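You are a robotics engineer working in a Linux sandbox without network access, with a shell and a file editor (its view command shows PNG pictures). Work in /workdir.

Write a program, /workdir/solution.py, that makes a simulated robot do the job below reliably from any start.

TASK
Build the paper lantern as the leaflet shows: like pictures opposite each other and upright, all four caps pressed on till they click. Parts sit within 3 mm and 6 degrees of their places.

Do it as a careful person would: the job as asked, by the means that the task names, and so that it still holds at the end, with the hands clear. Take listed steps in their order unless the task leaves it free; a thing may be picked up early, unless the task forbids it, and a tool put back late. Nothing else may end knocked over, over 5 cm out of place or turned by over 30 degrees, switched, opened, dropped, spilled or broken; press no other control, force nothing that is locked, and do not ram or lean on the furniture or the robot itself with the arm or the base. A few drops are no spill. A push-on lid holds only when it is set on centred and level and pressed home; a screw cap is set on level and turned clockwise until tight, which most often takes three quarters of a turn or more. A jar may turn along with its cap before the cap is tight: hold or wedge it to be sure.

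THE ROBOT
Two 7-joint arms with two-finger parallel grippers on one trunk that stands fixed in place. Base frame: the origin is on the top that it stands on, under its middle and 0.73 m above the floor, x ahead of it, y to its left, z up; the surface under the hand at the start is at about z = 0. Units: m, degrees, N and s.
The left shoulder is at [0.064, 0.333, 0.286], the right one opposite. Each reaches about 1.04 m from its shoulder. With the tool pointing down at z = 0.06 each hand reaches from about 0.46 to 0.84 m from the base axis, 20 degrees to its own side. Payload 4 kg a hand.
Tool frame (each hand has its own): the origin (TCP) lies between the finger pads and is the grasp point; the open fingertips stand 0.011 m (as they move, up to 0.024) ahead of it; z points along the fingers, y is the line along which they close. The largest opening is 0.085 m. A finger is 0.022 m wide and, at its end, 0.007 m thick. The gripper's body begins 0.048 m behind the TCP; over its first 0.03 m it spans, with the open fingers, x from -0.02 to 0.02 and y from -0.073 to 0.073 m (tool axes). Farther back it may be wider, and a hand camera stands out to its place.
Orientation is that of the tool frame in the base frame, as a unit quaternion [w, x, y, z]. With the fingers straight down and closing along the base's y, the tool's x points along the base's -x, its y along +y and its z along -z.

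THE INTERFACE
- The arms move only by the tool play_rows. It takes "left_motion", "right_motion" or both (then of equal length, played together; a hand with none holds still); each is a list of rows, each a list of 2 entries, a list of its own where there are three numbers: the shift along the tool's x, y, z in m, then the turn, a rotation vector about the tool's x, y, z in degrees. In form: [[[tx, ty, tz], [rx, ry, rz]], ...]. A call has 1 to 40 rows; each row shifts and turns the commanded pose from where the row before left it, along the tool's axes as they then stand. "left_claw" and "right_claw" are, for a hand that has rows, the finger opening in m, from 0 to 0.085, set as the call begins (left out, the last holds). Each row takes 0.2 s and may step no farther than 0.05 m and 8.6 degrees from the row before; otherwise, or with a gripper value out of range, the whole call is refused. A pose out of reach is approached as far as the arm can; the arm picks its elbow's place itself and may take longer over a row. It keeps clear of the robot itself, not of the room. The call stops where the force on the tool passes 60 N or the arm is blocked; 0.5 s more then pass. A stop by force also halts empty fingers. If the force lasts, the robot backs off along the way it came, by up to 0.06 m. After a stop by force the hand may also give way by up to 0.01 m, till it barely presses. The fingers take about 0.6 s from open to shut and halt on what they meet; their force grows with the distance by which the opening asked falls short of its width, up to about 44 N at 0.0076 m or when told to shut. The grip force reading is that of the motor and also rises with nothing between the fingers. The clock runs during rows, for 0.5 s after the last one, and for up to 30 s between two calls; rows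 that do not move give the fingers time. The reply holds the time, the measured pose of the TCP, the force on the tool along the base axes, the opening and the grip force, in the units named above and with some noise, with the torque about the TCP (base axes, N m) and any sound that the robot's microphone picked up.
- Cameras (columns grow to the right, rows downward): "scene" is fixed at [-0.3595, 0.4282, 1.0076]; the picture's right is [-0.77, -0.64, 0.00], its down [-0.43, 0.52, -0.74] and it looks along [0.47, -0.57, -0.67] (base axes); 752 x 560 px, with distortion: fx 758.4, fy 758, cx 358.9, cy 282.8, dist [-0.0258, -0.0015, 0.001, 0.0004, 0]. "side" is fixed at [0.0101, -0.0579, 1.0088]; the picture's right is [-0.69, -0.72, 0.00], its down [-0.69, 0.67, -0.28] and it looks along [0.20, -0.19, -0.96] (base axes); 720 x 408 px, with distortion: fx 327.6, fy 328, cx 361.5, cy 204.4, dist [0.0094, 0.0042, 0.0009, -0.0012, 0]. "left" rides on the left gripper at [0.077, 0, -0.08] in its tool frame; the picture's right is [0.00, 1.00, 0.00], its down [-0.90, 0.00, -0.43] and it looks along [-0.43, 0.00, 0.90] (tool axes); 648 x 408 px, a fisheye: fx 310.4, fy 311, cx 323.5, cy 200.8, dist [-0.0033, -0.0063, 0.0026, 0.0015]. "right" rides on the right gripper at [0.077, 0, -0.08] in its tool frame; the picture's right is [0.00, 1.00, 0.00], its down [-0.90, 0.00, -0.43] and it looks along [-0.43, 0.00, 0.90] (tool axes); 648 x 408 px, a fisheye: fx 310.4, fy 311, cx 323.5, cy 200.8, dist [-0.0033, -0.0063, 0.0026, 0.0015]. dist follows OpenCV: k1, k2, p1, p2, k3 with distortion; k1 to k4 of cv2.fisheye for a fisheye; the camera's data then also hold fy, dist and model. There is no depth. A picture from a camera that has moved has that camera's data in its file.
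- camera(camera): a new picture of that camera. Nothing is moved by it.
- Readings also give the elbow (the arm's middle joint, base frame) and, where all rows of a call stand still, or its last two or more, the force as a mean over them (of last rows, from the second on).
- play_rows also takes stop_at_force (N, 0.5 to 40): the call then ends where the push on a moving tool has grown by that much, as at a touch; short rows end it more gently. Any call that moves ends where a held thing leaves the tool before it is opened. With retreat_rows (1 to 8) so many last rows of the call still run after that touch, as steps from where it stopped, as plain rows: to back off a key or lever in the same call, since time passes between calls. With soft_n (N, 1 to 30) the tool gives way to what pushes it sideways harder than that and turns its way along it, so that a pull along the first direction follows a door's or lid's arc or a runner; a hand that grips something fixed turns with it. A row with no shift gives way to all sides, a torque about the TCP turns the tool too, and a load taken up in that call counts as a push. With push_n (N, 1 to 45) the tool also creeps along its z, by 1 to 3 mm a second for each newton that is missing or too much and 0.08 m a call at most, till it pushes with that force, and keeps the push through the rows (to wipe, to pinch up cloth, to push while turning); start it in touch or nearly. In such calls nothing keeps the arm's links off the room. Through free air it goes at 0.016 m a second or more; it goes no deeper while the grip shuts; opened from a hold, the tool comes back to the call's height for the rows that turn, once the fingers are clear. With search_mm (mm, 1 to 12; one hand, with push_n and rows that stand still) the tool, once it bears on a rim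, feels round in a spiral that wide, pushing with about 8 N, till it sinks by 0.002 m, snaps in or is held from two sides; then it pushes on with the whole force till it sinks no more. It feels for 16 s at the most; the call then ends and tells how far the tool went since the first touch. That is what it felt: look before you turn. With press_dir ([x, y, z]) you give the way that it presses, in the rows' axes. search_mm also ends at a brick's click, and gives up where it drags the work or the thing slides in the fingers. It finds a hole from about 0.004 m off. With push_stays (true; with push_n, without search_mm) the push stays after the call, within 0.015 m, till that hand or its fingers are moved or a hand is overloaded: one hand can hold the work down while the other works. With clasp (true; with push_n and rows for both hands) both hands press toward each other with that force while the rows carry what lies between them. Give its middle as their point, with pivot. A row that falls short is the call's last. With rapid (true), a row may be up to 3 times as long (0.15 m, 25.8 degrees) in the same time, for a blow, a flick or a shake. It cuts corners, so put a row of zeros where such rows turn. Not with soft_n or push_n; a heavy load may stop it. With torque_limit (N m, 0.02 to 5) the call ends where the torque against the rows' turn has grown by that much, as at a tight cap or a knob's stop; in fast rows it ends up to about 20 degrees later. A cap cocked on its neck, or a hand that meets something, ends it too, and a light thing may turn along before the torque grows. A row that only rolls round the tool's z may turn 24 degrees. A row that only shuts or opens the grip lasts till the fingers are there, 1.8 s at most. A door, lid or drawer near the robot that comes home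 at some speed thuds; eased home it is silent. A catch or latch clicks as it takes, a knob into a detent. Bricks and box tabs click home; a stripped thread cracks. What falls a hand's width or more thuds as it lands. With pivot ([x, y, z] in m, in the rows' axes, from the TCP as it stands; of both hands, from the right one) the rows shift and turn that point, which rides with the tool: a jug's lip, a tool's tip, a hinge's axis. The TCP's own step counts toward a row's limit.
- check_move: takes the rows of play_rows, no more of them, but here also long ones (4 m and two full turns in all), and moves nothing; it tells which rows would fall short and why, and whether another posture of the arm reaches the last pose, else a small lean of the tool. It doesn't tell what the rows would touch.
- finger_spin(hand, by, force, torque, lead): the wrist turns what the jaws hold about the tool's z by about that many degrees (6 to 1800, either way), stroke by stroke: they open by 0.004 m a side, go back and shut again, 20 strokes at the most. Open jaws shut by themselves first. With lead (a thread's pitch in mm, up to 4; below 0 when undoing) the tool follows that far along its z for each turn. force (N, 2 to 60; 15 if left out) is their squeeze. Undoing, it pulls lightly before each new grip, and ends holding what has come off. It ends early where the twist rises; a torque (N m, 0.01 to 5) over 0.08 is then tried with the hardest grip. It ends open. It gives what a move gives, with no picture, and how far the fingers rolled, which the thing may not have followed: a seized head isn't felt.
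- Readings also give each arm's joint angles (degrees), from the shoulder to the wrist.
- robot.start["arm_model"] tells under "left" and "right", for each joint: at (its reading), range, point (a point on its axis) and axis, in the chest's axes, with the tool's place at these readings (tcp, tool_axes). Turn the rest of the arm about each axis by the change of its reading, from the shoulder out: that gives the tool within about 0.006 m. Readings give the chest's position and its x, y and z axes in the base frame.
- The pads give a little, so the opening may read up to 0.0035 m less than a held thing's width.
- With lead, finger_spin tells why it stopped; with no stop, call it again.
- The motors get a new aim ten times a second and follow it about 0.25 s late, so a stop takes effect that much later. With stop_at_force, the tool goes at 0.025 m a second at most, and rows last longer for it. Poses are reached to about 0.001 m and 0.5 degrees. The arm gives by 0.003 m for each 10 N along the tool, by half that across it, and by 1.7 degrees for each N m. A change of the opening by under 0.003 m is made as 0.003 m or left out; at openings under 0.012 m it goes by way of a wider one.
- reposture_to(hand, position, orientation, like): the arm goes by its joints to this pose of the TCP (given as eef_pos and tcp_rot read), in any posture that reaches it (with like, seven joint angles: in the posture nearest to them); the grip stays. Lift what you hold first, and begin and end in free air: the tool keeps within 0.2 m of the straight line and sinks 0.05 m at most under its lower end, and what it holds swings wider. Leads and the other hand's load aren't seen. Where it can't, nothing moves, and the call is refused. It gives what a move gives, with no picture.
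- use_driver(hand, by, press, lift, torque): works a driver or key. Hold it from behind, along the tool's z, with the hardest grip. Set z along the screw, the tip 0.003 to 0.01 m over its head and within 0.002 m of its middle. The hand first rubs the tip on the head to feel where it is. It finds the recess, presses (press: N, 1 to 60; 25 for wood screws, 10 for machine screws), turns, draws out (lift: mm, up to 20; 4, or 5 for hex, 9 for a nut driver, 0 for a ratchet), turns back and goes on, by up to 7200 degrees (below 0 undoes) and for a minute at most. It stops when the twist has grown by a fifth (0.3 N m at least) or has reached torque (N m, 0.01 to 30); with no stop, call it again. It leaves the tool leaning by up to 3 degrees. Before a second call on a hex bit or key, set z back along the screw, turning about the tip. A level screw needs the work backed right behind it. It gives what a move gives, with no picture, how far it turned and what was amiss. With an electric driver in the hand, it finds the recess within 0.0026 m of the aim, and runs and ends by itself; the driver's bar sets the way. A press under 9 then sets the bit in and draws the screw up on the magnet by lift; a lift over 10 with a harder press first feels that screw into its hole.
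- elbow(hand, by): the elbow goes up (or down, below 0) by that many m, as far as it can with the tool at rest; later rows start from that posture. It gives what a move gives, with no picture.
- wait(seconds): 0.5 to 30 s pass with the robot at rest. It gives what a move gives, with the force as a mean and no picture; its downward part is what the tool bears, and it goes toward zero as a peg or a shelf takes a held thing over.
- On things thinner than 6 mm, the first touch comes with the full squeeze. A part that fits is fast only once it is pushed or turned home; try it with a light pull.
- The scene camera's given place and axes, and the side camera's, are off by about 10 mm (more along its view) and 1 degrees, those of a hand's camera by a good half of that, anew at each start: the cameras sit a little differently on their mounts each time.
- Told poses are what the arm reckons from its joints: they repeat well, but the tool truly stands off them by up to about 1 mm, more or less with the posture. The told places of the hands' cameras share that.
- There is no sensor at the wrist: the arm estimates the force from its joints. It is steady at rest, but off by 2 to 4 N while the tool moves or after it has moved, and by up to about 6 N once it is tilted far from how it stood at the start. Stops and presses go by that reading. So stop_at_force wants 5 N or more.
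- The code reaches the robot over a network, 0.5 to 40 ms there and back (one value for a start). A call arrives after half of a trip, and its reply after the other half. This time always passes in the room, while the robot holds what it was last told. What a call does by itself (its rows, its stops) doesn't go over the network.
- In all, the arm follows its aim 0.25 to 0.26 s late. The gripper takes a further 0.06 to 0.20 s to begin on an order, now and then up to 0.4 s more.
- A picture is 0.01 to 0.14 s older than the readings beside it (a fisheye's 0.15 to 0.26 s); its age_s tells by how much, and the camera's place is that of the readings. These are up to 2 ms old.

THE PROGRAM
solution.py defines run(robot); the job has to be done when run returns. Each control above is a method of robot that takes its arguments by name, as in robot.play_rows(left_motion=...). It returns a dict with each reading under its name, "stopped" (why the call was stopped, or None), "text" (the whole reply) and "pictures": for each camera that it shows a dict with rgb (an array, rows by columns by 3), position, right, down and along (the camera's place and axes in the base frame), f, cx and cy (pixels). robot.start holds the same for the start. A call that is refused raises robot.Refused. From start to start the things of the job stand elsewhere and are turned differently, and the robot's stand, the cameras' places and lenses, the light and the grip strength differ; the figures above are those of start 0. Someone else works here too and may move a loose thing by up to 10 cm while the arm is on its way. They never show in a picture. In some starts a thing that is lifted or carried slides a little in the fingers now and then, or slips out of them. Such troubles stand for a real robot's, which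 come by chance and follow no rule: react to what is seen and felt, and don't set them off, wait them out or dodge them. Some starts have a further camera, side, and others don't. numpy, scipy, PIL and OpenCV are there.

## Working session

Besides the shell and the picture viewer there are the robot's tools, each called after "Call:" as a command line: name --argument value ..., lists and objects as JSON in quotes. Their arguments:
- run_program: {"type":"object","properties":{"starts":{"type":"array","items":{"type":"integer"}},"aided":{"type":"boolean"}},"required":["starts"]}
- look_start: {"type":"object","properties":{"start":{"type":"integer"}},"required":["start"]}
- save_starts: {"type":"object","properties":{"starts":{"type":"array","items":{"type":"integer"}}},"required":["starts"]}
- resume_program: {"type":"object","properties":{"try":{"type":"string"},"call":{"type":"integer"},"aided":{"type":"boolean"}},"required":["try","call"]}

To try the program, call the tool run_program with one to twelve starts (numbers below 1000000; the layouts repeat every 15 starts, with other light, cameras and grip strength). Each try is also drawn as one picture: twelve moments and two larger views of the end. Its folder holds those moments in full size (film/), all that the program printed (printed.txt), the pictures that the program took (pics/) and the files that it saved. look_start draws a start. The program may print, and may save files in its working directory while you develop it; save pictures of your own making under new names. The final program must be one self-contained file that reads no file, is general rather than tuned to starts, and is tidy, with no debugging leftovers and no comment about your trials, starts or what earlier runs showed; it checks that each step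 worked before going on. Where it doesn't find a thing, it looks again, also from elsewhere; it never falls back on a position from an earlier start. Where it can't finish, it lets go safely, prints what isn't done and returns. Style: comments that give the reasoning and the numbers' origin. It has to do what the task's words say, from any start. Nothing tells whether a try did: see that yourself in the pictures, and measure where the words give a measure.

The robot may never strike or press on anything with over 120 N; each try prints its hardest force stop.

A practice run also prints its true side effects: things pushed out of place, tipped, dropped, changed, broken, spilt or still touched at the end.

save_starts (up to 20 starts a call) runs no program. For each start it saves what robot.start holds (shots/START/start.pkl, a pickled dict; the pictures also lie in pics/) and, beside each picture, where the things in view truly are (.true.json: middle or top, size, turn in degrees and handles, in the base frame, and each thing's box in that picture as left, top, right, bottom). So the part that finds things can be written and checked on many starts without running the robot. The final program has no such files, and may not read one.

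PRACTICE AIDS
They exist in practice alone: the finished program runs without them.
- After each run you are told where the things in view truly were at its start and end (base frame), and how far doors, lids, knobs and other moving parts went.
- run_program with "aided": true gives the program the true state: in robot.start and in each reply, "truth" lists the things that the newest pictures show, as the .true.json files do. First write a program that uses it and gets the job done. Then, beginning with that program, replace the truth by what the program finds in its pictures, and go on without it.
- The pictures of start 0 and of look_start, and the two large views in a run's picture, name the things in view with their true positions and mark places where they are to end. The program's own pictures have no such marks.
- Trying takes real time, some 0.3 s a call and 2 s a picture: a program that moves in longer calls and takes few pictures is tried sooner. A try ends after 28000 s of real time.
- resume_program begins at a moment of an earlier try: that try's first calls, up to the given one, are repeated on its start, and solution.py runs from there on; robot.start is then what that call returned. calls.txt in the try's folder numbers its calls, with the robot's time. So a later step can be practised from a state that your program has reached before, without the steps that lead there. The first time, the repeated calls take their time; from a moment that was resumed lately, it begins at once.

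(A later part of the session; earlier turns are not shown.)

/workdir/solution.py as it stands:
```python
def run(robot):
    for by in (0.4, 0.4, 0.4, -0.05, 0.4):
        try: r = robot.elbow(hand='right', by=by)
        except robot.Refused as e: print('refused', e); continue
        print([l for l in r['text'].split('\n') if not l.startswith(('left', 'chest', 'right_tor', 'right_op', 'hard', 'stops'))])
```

```bash
cd /workdir && dev/build.sh && python -m py_compile solution.py && wc -l solution.py src/*.py && awk 'length>120' src/*.py | head; cat dev/build.sh; cat dev/trace.py
```

```text
  2347 solution.py
   287 src/10_things.py
   247 src/20_arms.py
   464 src/30_vision.py
   239 src/40_plans.py
   275 src/50_hands.py
   447 src/60_cell.py
   388 src/70_job.py
  4694 total
#!/bin/bash
# usage: build.sh [extra file appended]
cd /workdir; cat src/[0-9]*.py "$@" > solution.py; python -c "import ast;ast.parse(open('solution.py').read())"


# ===== development tracing =====
import pickle as _pk, time as _tm, sys as _sys
np.set_printoptions(precision=3, suppress=True, linewidth=220)
_LOG = {'shots': [], 'truth': None, 't0': _tm.time(), 'log': open('log.txt', 'w')}
def _wrap(cls, name, after):
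    f = getattr(cls, name)
    def g(*a, **k):
        r = f(*a, **k); after(r, *a, **k); return r
    setattr(cls, name, g)
class _Spy:
    def __init__(s, r): s.r = r; s.start = r.start; s.Refused = r.Refused; s.n = 0; s.last = r.start
    def __getattr__(s, name):
        def f(**k):
            s.n += 1
            try: r = getattr(s.r, name)(**k)
            except s.r.Refused as e: print('  REFUSED', name, e); raise
            if r.get('truth'): _LOG['truth'] = r['truth']
            if name == 'camera':
                d = dict(r['pictures'][k['camera']]); cell = _LOG.get('cell')
                d.update(cam=k['camera'], truth=r.get('truth'), n=s.n, state={a: b for a, b in s.last.items() if a not in ('pictures', 'truth', 'text')},
                         tag='/'.join(_sys._getframe(i).f_code.co_name for i in (3, 4)),
                         things=[(t.kind, t.pose.copy(), t.picture, cell.things.index(t.host) if t.host in cell.things else None) for t in cell.things], mounts=[h.mount.copy() for h in cell.hands],
                         held=[None if h.held is None else cell.things.index(h.held) for h in cell.hands])
                d.pop('rgb'); d['file'] = 'pics/%03d_%s.png' % (s.n, k['camera']); _LOG['shots'].append(d)
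            elif name == 'check_move':
                if 'every row is in reach' not in r['text']: print('  [%d] CHECK' % s.n, r['text'][:420].replace('\n', ' | '), 'joints', s.last[list(k)[0].split('_')[0] + '_joint angles'])
            else:
                s.last = r
                h = k.get('hand') or list(k)[0].split('_')[0]
                if h in ('left', 'right'):
                    rows = k.get(h + '_motion') or []; tot = np.sum([x[0] for x in rows], 0) * 1e3 if rows else ''
                    T = next(x for x in _LOG['cell'].hands if x.side == h); _LOG['cell'].readings = r
                    print(s.n, '%.1f' % r['time_s'], h[0], '<'.join(_sys._getframe(i).f_code.co_name for i in range(3, 8) if _sys._getframe(i).f_code.co_name[0] != '<' and _sys._getframe(i).f_code.co_name != 'play'), len(rows), np.round(tot, 1) if rows else '', k.get(h + '_claw', ''), '->', r[h + '_eef_pos'], 'lean %.1f yaw %.1f' % (lean_of(T.tool), yaw_of(T.tool)),
                          'F', r[h + '_contact_force'], 'op', r[h + '_opening'], r[h + '_grasp_force'], 'q', np.round(r[h + '_joint angles']).astype(int).tolist(), r['stopped'] or '', file=_LOG['log'])
                ex = [l[:110] for l in r['text'].split('\n') if not l.startswith(('left_', 'right_', 'chest', 'time_s', 'stopped', 'head pan')) and 'joints allow a turn' not in l]
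                if r['stopped'] or ex:
                    h = k.get('hand') or list(k)[0].split('_')[0]
                    print('  [%d] t=%.1f %s' % (s.n, r['time_s'], name), (r['stopped'] or '')[:60], ex, r[h + '_eef_pos'], 'F', r[h + '_contact_force'], r[h + '_opening'], r[h + '_grasp_force'])
            return r
        return f
_wrap(Cell, '__init__', lambda r, s, robot: _LOG.update(cell=s))
_NAMES = {'base': 'base', 'candle': 'candle', 'post': 'grooved', 'panel': ' panel', 'crown': 'crown', 'cap': 'cap', 'leaflet': 'leaflet', 'panel rack': 'panel rack'}
def _vs(t):
    L = [x for x in _LOG['truth'] or [] if _NAMES.get(t.kind, '?') in x['name']]
    if not L: return ''
    x = min(L, key=lambda x: length(np.array(x['centre']) - t.middle))
    per = {'base': 90, 'crown': 90, 'post': 360, 'leaflet': 360, 'cap': 1, 'candle': 1}.get(t.kind, 180)
    return 'err %s %.1f t%s %s' % (((t.middle - x['centre']) * 1e3).round(1), wrap(yaw_of(t.pose) - x['yaw'], per), x['tilt'], x['name'].split()[0] if t.kind == 'panel' else '')
_best_fit = best_fit
def best_fit(views, group, things, ways, *a, **k):
    old = group[0].middle, group[0].pose
    r = _best_fit(views, group, things, ways, *a, **k)
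    who = _sys._getframe(1).f_code.co_name
    if who in ('verify', 'try_at'):
        f = _sys._getframe(2)
        while f.f_code.co_name[0] == '<': f = f.f_back
        who = f.f_code.co_name
    print('    [%d] %s %s(%d) %.2f by %s %.1f %s' % (_LOG['spy'].n, who, group[0].kind, len(group), r, ((group[0].middle - old[0]) * 1e3).round(1), apart(old[1], group[0].pose)[1], _vs(group[0])))
    return r
_choose = Builder.choose
def _chosen(*a, **k):
    t = _tm.process_time(); m = _choose(*a, **k)
    if m: print('MOVE [%d] t=%.0f %s %s %s to %s cost %.0f lean %.0f/%.0f cpu %.1f' % (_LOG['spy'].n, _LOG['spy'].last['time_s'], m.hand.side, m.thing.kind, m.thing.place, m.seat.host.kind if m.seat.host else place_of(m.goal), m.cost, lean_of(m.thing.pose @ m.grip), lean_of(m.goal @ m.grip), _tm.process_time() - t))
    return m
Builder.choose = _chosen
def _after_cal(r, s, views):
    for h in s.hands: m = step_between(np.eye(4), h.mount); print('  mount', h.side, m[:3] * 1e3, np.degrees(m[3:]))
_wrap(Cell, 'calibrate', _after_cal)
_run = run
def run(robot):
    _LOG['spy'] = _Spy(robot)
    try: _run(_LOG['spy'])
    finally:
        _LOG['log'].close(); _pk.dump(dict(shots=_LOG['shots'], truth=_LOG['truth']), open('shots.pkl', 'wb'))
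        for x in _LOG['spy'].r.camera(camera='scene').get('truth') or []:
            print('END', x['name'], x['centre'], x['yaw'], x['tilt'])
        print('real time %.0f s, cpu %.0f s' % (_tm.time() - _LOG['t0'], _tm.process_time())); print(' ' * 3000)
```

```bash
cd /workdir && cat src/00*.py src/10_things.py src/20_arms.py
```

```text
"""Builds the paper lantern: candle, four posts, toadstool panels, fir panels, crown, four caps.

The program keeps a model of the table: every thing is a few convex solids with a colour and a
pose. The hand cameras fill that model in, and correct it just before each grip and each fit.
Grips and paths are chosen by trying candidates against the model, every fit is made with a
guarded move, and every part is looked at again before the next one is fetched.

Units are m, degrees and N. A pose is a 4 x 4 matrix in the robot's base frame.
"""
import heapq
import itertools

import cv2
import numpy as np
from scipy.optimize import linear_sum_assignment
from scipy.spatial import ConvexHull
from scipy.spatial.transform import Rotation


class Trouble(Exception):
    """A step did not work; the text says what was seen or felt."""


class OutOfReach(Trouble):
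    """A move was not begun, as no path was found or the arm could not follow it."""


class Stuck(Exception):
    """The job cannot be finished; the text says why."""


# ------------------------------------------------------------------------------------------ poses

def shift(x=0.0, y=0.0, z=0.0):
    pose = np.eye(4)
    pose[:3, 3] = x, y, z
    return pose


def turn(axis, degrees):
    """Rotation about 'x', 'y' or 'z'; an array of angles gives a stack of poses."""
    angle = np.radians(degrees)
    pose = np.tile(np.eye(4), np.shape(angle) + (1, 1))
    i, j = {'x': (1, 2), 'y': (2, 0), 'z': (0, 1)}[axis]
    pose[..., i, i] = pose[..., j, j] = np.cos(angle)
    pose[..., j, i] = np.sin(angle)
    pose[..., i, j] = -np.sin(angle)
    return pose


def nudge(step):
    """Pose from a shift and a rotation vector in radians."""
    pose = shift(*step[:3])
    pose[:3, :3] = Rotation.from_rotvec(step[3:6]).as_matrix()
    return pose


def step_between(start, end):
    """Shift and rotation vector (radians), in the axes of start, that lead to end."""
    pose = inverse(start) @ end
    return np.r_[pose[:3, 3], Rotation.from_matrix(pose[:3, :3]).as_rotvec()]


def on_table(x, y, yaw=0.0, z=0.0):
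    return shift(x, y, z) @ turn('z', yaw)


def inverse(pose):
    return np.linalg.inv(pose)


def carry(pose, points):
    """Points of a frame, expressed in that frame's parent."""
    return np.asarray(points) @ np.swapaxes(pose[..., :3, :3], -1, -2) + pose[..., None, :3, 3]


def place_of(pose):
    return pose[..., :3, 3]


def yaw_of(pose):
    return np.degrees(np.arctan2(pose[..., 1, 0], pose[..., 0, 0]))


def lean_of(tool):
    """Degrees between the fingers and straight down."""
    return np.degrees(np.arccos(np.clip(-tool[..., 2, 2], -1, 1)))


def apart(first, second):
    """Distance and angle between two poses."""
    step = step_between(first, second)
    return length(step[:3]), np.degrees(length(step[3:]))


def near(first, second, distance, angle):
    return np.less(apart(first, second), (distance, angle)).all()


def wrap(degrees, period=360.0):
    return (degrees + period / 2) % period - period / 2


def length(vectors):
    return np.linalg.norm(vectors, axis=-1)


def unit(vectors):
    return vectors / (length(vectors)[..., None] + 1e-12)


def flattened(turned):
    """A rotation matrix, turned the least so that one of its axes stands upright."""
    axis = turned[:, np.abs(turned[2]).argmax()]
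    axis = axis * np.sign(axis[2])
    return Rotation.from_rotvec(unit(np.cross(axis, (0, 0, 1))) * np.arccos(min(1, axis[2]))).as_matrix() @ turned


DOWN = np.diag([-1.0, 1.0, -1.0, 1.0])      # fingers down, closing along y
QUARTERS = (0, 90, 180, 270)


# ----------------------------------------------------------------------------------------- things

class Solid:
    """A convex piece of a thing: corners and faces for the cameras, a bounding box for paths."""

    def __init__(self, points, colour, frame=np.eye(4), round_=False, mark=False):
        low, high = points.min(0), points.max(0)
        self.frame, self.half = frame @ shift(*(low + high) / 2), (high - low) / 2
        self.points = carry(frame, points)
        self.faces = np.unique(ConvexHull(self.points).equations.round(7), axis=0)
        self.colour, self.round = colour, round_
        self.mark = mark        # a mark is the mouth of a hole: seen, but in nobody's way

    def holds(self, points):
        return (points @ self.faces[:, :3].T + self.faces[:, 3] < 0).all(-1)


def block(size, at, colour, frame=np.eye(4), mark=False):
    """A box that stands on the point at."""
    corners = np.array(list(itertools.product((-0.5, 0.5), (-0.5, 0.5), (0, 1)))) * size
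    return Solid(corners, colour, frame @ shift(*at), mark=mark)


def lathe(profile, at, colour, mark=False):
    """A round solid from (radius, height) pairs."""
    angles = np.radians(np.arange(0, 360, 15))
    rings = [np.c_[r * np.cos(angles), r * np.sin(angles), np.full(len(angles), z)] for r, z in profile]
    return Solid(np.vstack(rings), colour, shift(*at), round_=True, mark=mark)


# The kit's sizes were measured in close pictures and by touch. A thing's origin is the middle of
# its foot, z is up as it stands in the lantern.
CORNER = 0.058          # sockets, posts, panels and crown holes lie this far from the middle
BASE_TOP = 0.026
TENON = 0.014           # a post's square foot, which sinks into the socket
SHOULDER = 0.145        # of a post, over its foot; the pin stands on it
PIN = 0.024
PANEL_HEIGHT = 0.130
CROWN_THICK = 0.012
CAP_HEIGHT = 0.022
RECESS = 0.010          # the candle sinks this far into the base
CROWN_SEAT = BASE_TOP - TENON + SHOULDER
CORNERS = [(x * CORNER, y * CORNER) for x, y in ((-1, -1), (1, -1), (1, 1), (-1, 1))]
FILM = 0.0002           # thickness given to a mark

SHAPES = {
    'base': [block((0.156, 0.156, BASE_TOP), (0, 0, 0), 'brown')]
    + [block((0.0124, 0.0124, FILM), (x, y, BASE_TOP), 'hole', mark=True) for x, y in CORNERS],
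    'candle': [lathe([(0.020, 0), (0.020, 0.050)], (0, 0, 0), 'white'),
               lathe([(0.003, 0), (0.005, 0.008), (0.001, 0.022)], (0, 0, 0.050), 'flame')],
    'post': [block((0.020, 0.020, SHOULDER - TENON), (0, 0, TENON), 'wood'),
             block((0.012, 0.012, TENON), (0, 0, 0), 'wood'),
             lathe([(0.004, 0), (0.004, 0.019), (0.002, PIN)], (0, 0, SHOULDER), 'wood')],
    'panel': [block((0.104, 0.0054, PANEL_HEIGHT), (0, 0, 0), 'wood')],
    'crown': [block((0.152, 0.030, CROWN_THICK), (0, 0.061, 0), 'brown', turn('z', a)) for a in QUARTERS]
    + [lathe([(0.00475, 0), (0.00475, FILM)], (x, y, CROWN_THICK), 'hole', mark=True) for x, y in CORNERS],
    'cap': [lathe([(0.011, 0), (0.011, 0.013), (0.0095, 0.0175), (0.006, 0.0207), (0.001, CAP_HEIGHT)],
                  (0, 0, 0), 'brown'),
            lathe([(0.004, 0), (0.004, FILM)], (0, 0, -FILM / 4), 'hole', mark=True)],
    'post rack': [block((0.200, 0.052, 0.024), (0, 0, 0), 'orange')],
    'panel rack': [block((0.132, 0.180, 0.028), (0, 0, 0), 'orange')],
    'paper box': [block((0.215, 0.155, 0.025), (0, 0, 0), 'white')],
    'leaflet': [block((0.420, 0.004, 0.300), (0, 0, 0), 'white', shift(0, -0.0945, 0.004) @ turn('x', -30)),
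                block((0.420, 0.193, 0.004), (0, 0, 0), 'white')]
    + [block((0.004, 0.100, 0.170), (x, 0.040, 0), 'white') for x in (-0.13, 0.13)],
}

# For each host and kind of part: where the parts stand in it, and how far they slide down into it.
# A post's grooves face its own +x and +y, and so its two neighbours in the lantern.
SEATS = {
    'post rack': {'post': ([shift(x, 0, 0.010) for x in (-0.075, -0.025, 0.025, 0.075)], TENON)},
    'panel rack': {'panel': ([shift(0, y, 0.006) for y in (-0.0675, -0.0225, 0.0225, 0.0675)], 0.022)},
    'base': {
        'candle': ([shift(z=BASE_TOP - RECESS)], RECESS),
        'post': ([turn('z', a) @ shift(-CORNER, -CORNER, BASE_TOP - TENON) for a in QUARTERS], TENON),
        'panel': ([turn('z', a) @ shift(0, -CORNER, BASE_TOP) for a in QUARTERS], CROWN_SEAT - BASE_TOP),
        'crown': ([shift(z=CROWN_SEAT)], PIN),
        'cap': ([shift(x, y, CROWN_SEAT + CROWN_THICK) for x, y in CORNERS], PIN - CROWN_THICK),
    },
}
PERIODS = {'leaflet': 360, 'panel rack': 180, 'post rack': 180, 'base': 90, 'crown': 90, 'paper box': 180}


class Seat:
    """A place for a part: in the lantern, in a rack or, with no host, on the table."""

    def __init__(self, host, local, entry):
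        self.host, self.local = host, local
        self.entry = entry      # how far the part slides down into it

    @property
    def pose(self):
        return self.local if self.host is None else self.host.pose @ self.local


class Thing:
    def __init__(self, kind, pose, seat=None, solids=None):
        self.kind, self.pose, self.seat, self.solids = kind, pose, seat, solids or SHAPES[kind]
        self.radius = max(length(solid.points).max() for solid in self.solids)
        self.picture = None     # of a panel: 'toadstool' or 'fir'
        self.built_in = False   # seen to sit right in the lantern
        self.strayed = False    # has fallen or been moved, and may lie anyhow
        self.seats = {part: [Seat(self, place, entry) for place in places]
                      for part, (places, entry) in SEATS.get(kind, {}).items()}

    @property
    def host(self):
        return self.seat and self.seat.host

    @property
    def place(self):
        return place_of(self.pose)

    @property
    def middle(self):
        points = carry(self.pose, np.vstack([solid.points for solid in self.solids]))
        return (points.min(0) + points.max(0)) / 2

    @property
    def lowest(self):
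        return min(carry(self.pose, solid.points)[:, 2].min() for solid in self.solids)

    def laid_flat(self, pose):
        """The pose nearest to this one in which it rests on the table."""
        corners = np.vstack([solid.points for solid in self.solids])
        middle, flat = (corners.min(0) + corners.max(0)) / 2, np.eye(4)
        flat[:3, :3] = flattened(pose[:3, :3])
        flat = shift(*carry(pose, [middle])[0]) @ flat @ shift(*-middle)
        return shift(z=-carry(flat, corners)[:, 2].min()) @ flat

    @property
    def tone(self):
        """Things of one tone cannot be told from each other by colour."""
        return 'pale' if self.solids[0].colour in ('wood', 'white') else self.solids[0].colour

    @property
    def shades(self):
        """The colours that its pixels may have."""
        own = {solid.colour for solid in self.solids} | {'hole'}
        return tuple(sorted(own | {'white', 'toadstool', 'fir'} if self.kind == 'panel' else own))

    def core(self, count=80):
        """Points spread through its body, in its own frame."""
        corners = np.vstack([solid.points for solid in self.solids])
        points = np.random.default_rng(0).uniform(corners.min(0), corners.max(0), (4 * count, 3))
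        return points[np.any([solid.holds(points) for solid in self.solids], 0)][:count]

    def skin(self, spacing=0.016):
        """Points on the edges of its solids' boxes, in its own frame, to test a path with."""
        points = []
        for solid in self.solids:
            if not solid.mark:
                axes = [np.linspace(-h, h, int(np.ceil(2 * h / spacing)) + 1) for h in solid.half]
                grid = np.array(list(itertools.product(*axes)))
                points.append(carry(solid.frame, grid[np.isclose(np.abs(grid), solid.half).sum(1) >= 2]))
        return np.vstack(points)


def move_group(group, pose):
    """Moves things together, so that the first comes to a pose."""
    move = pose @ inverse(group[0].pose)
    for thing in group:
        thing.pose = move @ thing.pose


# ------------------------------------------------------------------------------ arms and free room

def fingertips(opening):
    """How far the fingertips stand ahead of the TCP: they swing on links 57 mm long."""
    return np.sqrt(0.05715 ** 2 - (opening / 2 - 0.0049) ** 2) - 0.032


def hand_balls(opening):
    """The hand and wrist as balls (x, y, z, radius) in the tool frame, drawn round their outline."""
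    tip, gap, balls = fingertips(opening), opening / 2, []
    for side in (-1, 1):
        balls += [(x, side * (gap + 0.004), tip - 0.004, 0.004) for x in (-0.008, 0, 0.008)]
        balls += [(x, side * (gap + 0.007), tip - back, 0.007)
                  for x in (-0.005, 0.005) for back in (0.013, 0.024, 0.035)]
        balls += [(x, side * (gap + out), tip - 0.05, 0.011) for x in (-0.007, 0.007) for out in (0.009, 0.022)]
        balls += [(0, side * (0.039 + 0.55 * gap), tip - 0.072, 0.016),
                  (0, side * (0.052 + 0.2 * gap), -0.075, 0.016)]
    balls += [(0, y, z, 0.021) for y in (-0.022, 0, 0.022) for z in (-0.069, -0.092)]       # palm
    balls += [(0, 0, z, 0.043) for z in (-0.128, -0.165, -0.2, -0.24, -0.28)]               # body and wrist
    balls += [(0.083, 0, -0.1, 0.022), (0.055, 0, -0.118, 0.012)]                           # camera
    balls += [(-0.043, 0, -0.104, 0.025)]                                                   # box opposite
    balls += [(0.058, y, -0.157, 0.022) for y in (-0.03, 0, 0.03)]                          # wrist module
    return np.array(balls)


def gap_to_rod(points, start, end, radius):
    """Distance of points (..., n, 3) from a rod with round ends (..., 3)."""
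    start, along = start[..., None, :], (end - start)[..., None, :]
    share = np.clip(((points - start) * along).sum(-1) / (along ** 2).sum(-1), 0, 1)
    return length(points - start - share[..., None] * along) - radius


def gaps_to(things, points, radii, far=0.04, table=True):
    """Distance of balls from the things and the table; exact up to far."""
    flat, radii = points.reshape(-1, 3), np.broadcast_to(radii, points.shape[:-1]).ravel()
    low = np.flatnonzero(flat[:, 2] - radii < 0.3 + far)
    gaps = flat[:, 2] - radii if table else np.full(len(flat), far)
    for thing in things:
        near = low[length(flat[low] - thing.place) < thing.radius + radii[low] + far]
        for solid in thing.solids if len(near) else ():
            if not solid.mark:
                local = np.abs(carry(inverse(thing.pose @ solid.frame), flat[near]))
                if solid.round:
                    local[:, 0], local[:, 1] = np.hypot(local[:, 0], local[:, 1]), -1
                out = local - solid.half
                gap = length(np.maximum(out, 0)) + np.minimum(out.max(1), 0) - radii[near]
                gaps[near] = np.minimum(gaps[near], gap)
    return gaps.reshape(points.shape[:-1])


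class Arm:
    """Shoulder, elbow and wrist of one arm. Angles count about +z and +y of the upright arm."""

    THICK = 0.055       # radius that takes in the links and their joint housings

    def __init__(self, model, chest):
        points, axes = np.array(model['point']) + chest, np.array(model['axis'])
        self.shoulder = np.array([points[0, 0], points[0, 1], points[1, 2]])
        self.foot = self.shoulder * (1, 1, 0)
        links = np.diff([self.foot, points[1], points[3], points[5], np.array(model['tcp']) + chest], axis=0)
        self.upper, self.fore, self.hand = length(links[1:])
        self.signs = np.ones(7)
        self.signs[::2] = np.sign((axes[::2] * links).sum(1))
        self.low, self.high = np.array(model['range']).T

    def chain(self, q):
        """Elbow, wrist and tool pose for rows of joint angles."""
        q = np.asarray(q, float).T
        elbow = shift(*self.shoulder) @ turn('z', q[0]) @ turn('y', q[1]) @ turn('z', q[2]) @ shift(z=self.upper)
        wrist = elbow @ turn('y', q[3]) @ turn('z', q[4]) @ shift(z=self.fore)
        tool = wrist @ turn('y', q[5]) @ turn('z', q[6] + 180) @ shift(z=self.hand)
        return place_of(elbow), place_of(wrist), tool

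    def solve(self, tool):
        """Joint angles with the elbow straight up; out of reach, the elbow comes out stretched."""
        x, y, z = np.moveaxis(place_of(tool) - self.hand * tool[..., :3, 2] - self.shoulder, -1, 0)
        span = x * x + y * y + z * z - self.upper ** 2 - self.fore ** 2
        bend = np.arccos(np.clip(span / (2 * self.upper * self.fore), -1, 1))
        lean = (np.arctan2(np.hypot(x, y), z)
                - np.arctan2(self.fore * np.sin(bend), self.upper + self.fore * np.cos(bend)))
        swing = np.arctan2(y, x)
        m = turn('y', -np.degrees(lean + bend)) @ turn('z', -np.degrees(swing)) @ tool @ turn('z', 180)
        return np.degrees(np.stack([swing, lean, 0 * lean, bend, np.arctan2(m[..., 1, 2], m[..., 0, 2]),
                                    np.arccos(np.clip(m[..., 2, 2], -1, 1)),
                                    np.arctan2(m[..., 2, 1], -m[..., 2, 0])], -1))

    def slack(self, q):
        """Degrees left to the nearest limit, after a reserve for the arm's own choice of elbow.

        A stretched elbow or wrist counts as a limit too: rows do not get through there.
        """
        low = np.maximum(self.low + (10, 5, 0, 0, 0, 0, 12), (-180, -180, -180, 15, -100, 15, -180))
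        high = np.minimum(self.high - (10, 5, 0, 3, 0, 3, 12), (180, 180, 180, 180, 100, 180, 180))
        return np.minimum(q - low, high - q).min(-1)

    def balls(self, q, tool_balls):
        """Centres (..., n, 3) and radii of hand, wrist, forearm and upper arm, in that order."""
        elbow, wrist, tool = self.chain(q)
        links = [wrist + (elbow - wrist) * t for t in np.linspace(0, 1, 6)]
        links += [elbow + (self.shoulder - elbow) * t for t in np.linspace(0, 1, 9)[1:-1]]
        return (np.concatenate([carry(tool, tool_balls[:, :3]), np.stack(links, -2)], -2),
                np.r_[tool_balls[:, 3], np.full(len(links), self.THICK)])


class Room:
    """What one arm has to keep clear of: the table, the things on it, the mast and both arms."""

    MAST = [(np.array([0, 0, 0.0]), np.array([0, 0, 0.05]), 0.055),           # clamp between the arms
            (np.array([0, 0, 0.08]), np.array([-0.22, 0, 1.0]), 0.03)]        # the mast leans back
    ROBOT_GAP = 0.01        # the arm's own guard wants more room than its outline takes

    def __init__(self, arm, things, other_arm, other_q):
        self.arm, self.things = arm, things
        elbow, wrist, tool = other_arm.chain(other_q)
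        self.rods = self.MAST + [(other_arm.foot, other_arm.shoulder, Arm.THICK),
                                 (other_arm.shoulder, elbow, Arm.THICK), (elbow, wrist, Arm.THICK),
                                 (wrist, place_of(tool) - 0.05 * tool[:3, 2], 0.09)]

    def clearance(self, q, tool_balls):
        """Least distance of the arm from anything, for rows of joint angles.

        Parts far from the fingertips are known less well, so they are taken up to 8 mm larger.
        """
        arm, n = self.arm, len(tool_balls)
        points, radii = arm.balls(q.reshape(-1, 7), tool_balls)
        radii = radii + np.clip(0.25 * (radii - 0.008), 0, 0.008)
        gap = gaps_to(self.things, points, radii).min(-1)
        for start, end, radius in self.rods:
            gap = np.minimum(gap, (gap_to_rod(points, start, end, radius + self.ROBOT_GAP) - radii).min(-1))
        own = gap_to_rod(points[:, :n], arm.foot, arm.shoulder, 0.048)
        own = np.minimum(own, gap_to_rod(points[:, :n], arm.shoulder, points[:, n + 5], Arm.THICK))
        return np.minimum(gap, (own - radii[:n]).min(-1)).reshape(q.shape[:-1])

    def allows(self, poses, tool_balls, margin):
        """For a stack of tool poses: whether each is within reach and clear by margin."""
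        q = self.arm.solve(poses)
        good = self.arm.slack(q) > 0
        if good.any():
            good[good] = self.clearance(q[good], tool_balls) > margin
        return good

    def route(self, start, end, tool_balls, load, margin=0.015):
        """A free path between two sets of joint angles, as legs of tool poses, or None.

        Legs are straight in joint space, which keeps them within the limits and bends them round
        the arm's own foot. Where an end lies closer to something than margin, the margin grows
        from there along the way.
        """
        arm, ends = self.arm, np.array([start, end])
        at_ends = np.minimum(self.clearance(ends, tool_balls), margin) - 0.001
        end_places = place_of(arm.chain(ends)[2])

        def free(q):
            away = length(place_of(arm.chain(q)[2])[:, None] - end_places) + 0.002 * np.abs(q[:, 6:] - ends[:, 6])
            return self.clearance(q, tool_balls) > np.minimum(margin, (at_ends + 0.15 * away).min(1))

        ways = itertools.chain(self.low_ways(start, end, tool_balls) if load else (),
                               self.detours(start, end), self.rambles(start, end, free))
        for stops in self.round_lantern(ways) if load and load.kind == 'cap' else ways:
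            legs = [self.leg(a, b) for a, b in zip(stops, stops[1:])]
            q = np.vstack(legs)
            if free(q[::4]).all() and free(q).all():
                return [arm.chain(leg)[2] for leg in legs]
        return None

    def moved(self, q, by):
        """The posture with the tool shifted."""
        via = self.arm.solve(shift(*by) @ self.arm.chain(q)[2])
        via[6] = q[6] + wrap(via[6] - q[6])
        return via

    def lifted(self, q, height, out=0):
        """The posture with the tool at another height, and farther from the shoulder by out."""
        place = place_of(self.arm.chain(q)[2])
        return self.moved(q, unit((place - self.arm.shoulder) * (1, 1, 0)) * out + (0, 0, height - place[2]))

    def low_ways(self, start, end, tool_balls):
        """A load that has to go up goes along first and rises last, so that it does not fall far if it falls."""
        low, high = self.arm.chain([start, end])[2][:, 2, 3]
        for share, lift in itertools.product((0.8, 0.65, 0.5, 0.35), (0.025, 0.05)) if high > low + 0.1 else ():
            vias = np.array([self.lifted(start + share * (end - start), height) for height in (low + lift, high)])
            if (self.arm.slack(vias) > 0).all() and self.clearance(vias.mean(0), tool_balls) > 0.03:
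                yield start, self.lifted(start, low + lift), *vias, end

    def round_lantern(self, ways):
        """A cap that fell into the lantern could not be got out, so a path over it is first tried bent round it."""
        middle = next(thing.place for thing in self.things if thing.kind == 'base')
        for stops in ways:
            for number in range(1, len(stops)):
                q = self.leg(stops[number - 1], stops[number])
                off = (place_of(self.arm.chain(q)[2]) - middle) * (1, 1, 0)
                q, off = q[length(off).argmin()], off[length(off).argmin()]
                for out in (0.09, -0.09) if length(off) < 0.055 else ():
                    via = self.moved(q, out * unit(off) - off + (0, 0, 0.02))
                    if self.arm.slack(via) > 0:
                        yield *stops[:number], via, *stops[number:]
            yield stops

    def detours(self, start, end):
        """Plain paths as lists of stops: straight first, then lifted and bent outward more and more."""
        arm = self.arm

        def lifted(q, height, out=0):
            return self.lifted(q, max(height, arm.chain(q)[2][2, 3]), out)

        yield start, end
        for height in np.arange(min(arm.chain(q)[2][2, 3] for q in (start, end)), 0.56, 0.035):
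            first, last = lifted(start, height), lifted(end, height)
            choices = [[first], [last], [first, last]]
            for out in (0, 0.08, -0.08, 0.16, -0.16):
                half = lifted((start + end) / 2, height, out)
                choices += [[half], [first, half, last]]
            yield from ([start, *vias, end] for vias in choices if all(arm.slack(via) > 0 for via in vias))

    def rambles(self, start, end, free):
        """A path for tight places: trees grow from both ends toward chance postures until they meet."""
        chance, weights = np.random.default_rng(0), np.array([1, 1, 0, 1, 0.5, 0.5, 0.2])
        trees = [[[start]], [[end]]]            # each branch lists its stops from the root on

        def grow(tree, aim):
            branch = min(tree, key=lambda stops: length((stops[-1] - aim) * weights))
            leg = self.leg(branch[-1], aim)
            reached = np.argmin(np.r_[free(leg[1:]), False])
            tree += [branch + [leg[n]] for n in {reached // 2, reached} if n]
            return branch + [leg[reached]], reached == len(leg) - 1

        for count in range(400):
            aim = start + (end - start) * chance.uniform() + chance.normal(0, 1, 7) * (20, 0, 0, 0, 10, 0, 25)
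            aim[1], aim[3] = chance.uniform(-25, 55), 144 - abs(chance.normal(0, 40))
            aim[5] = 180 - aim[1] - aim[3] + chance.normal(10, 25)      # fingers roughly down
            if self.arm.slack(aim) > 0:
                one = grow(trees[count % 2], aim)[0]
                other, met = grow(trees[1 - count % 2], one[-1])
                if met:
                    stops, short = (one + other[::-1] if count % 2 == 0 else other + one[::-1]), [0]
                    while short[-1] < len(stops) - 1:
                        short.append(next((n for n in range(len(stops) - 1, short[-1], -1)
                                           if free(self.leg(stops[short[-1]], stops[n])).all()), short[-1] + 1))
                    yield [stops[n] for n in short]

    def leg(self, start, end):
        """Joint angles from start to end, about 15 mm or 5 degrees of the tool apart."""
        tool = self.arm.chain(np.linspace(start, end, 5))[2]
        count = max(length(np.diff(place_of(tool), axis=0)).sum() / 0.015, np.abs(end - start).max() / 5)
        return np.linspace(start, end, int(count) + 2)

cat: 'src/00*.py': No such file or directory
```

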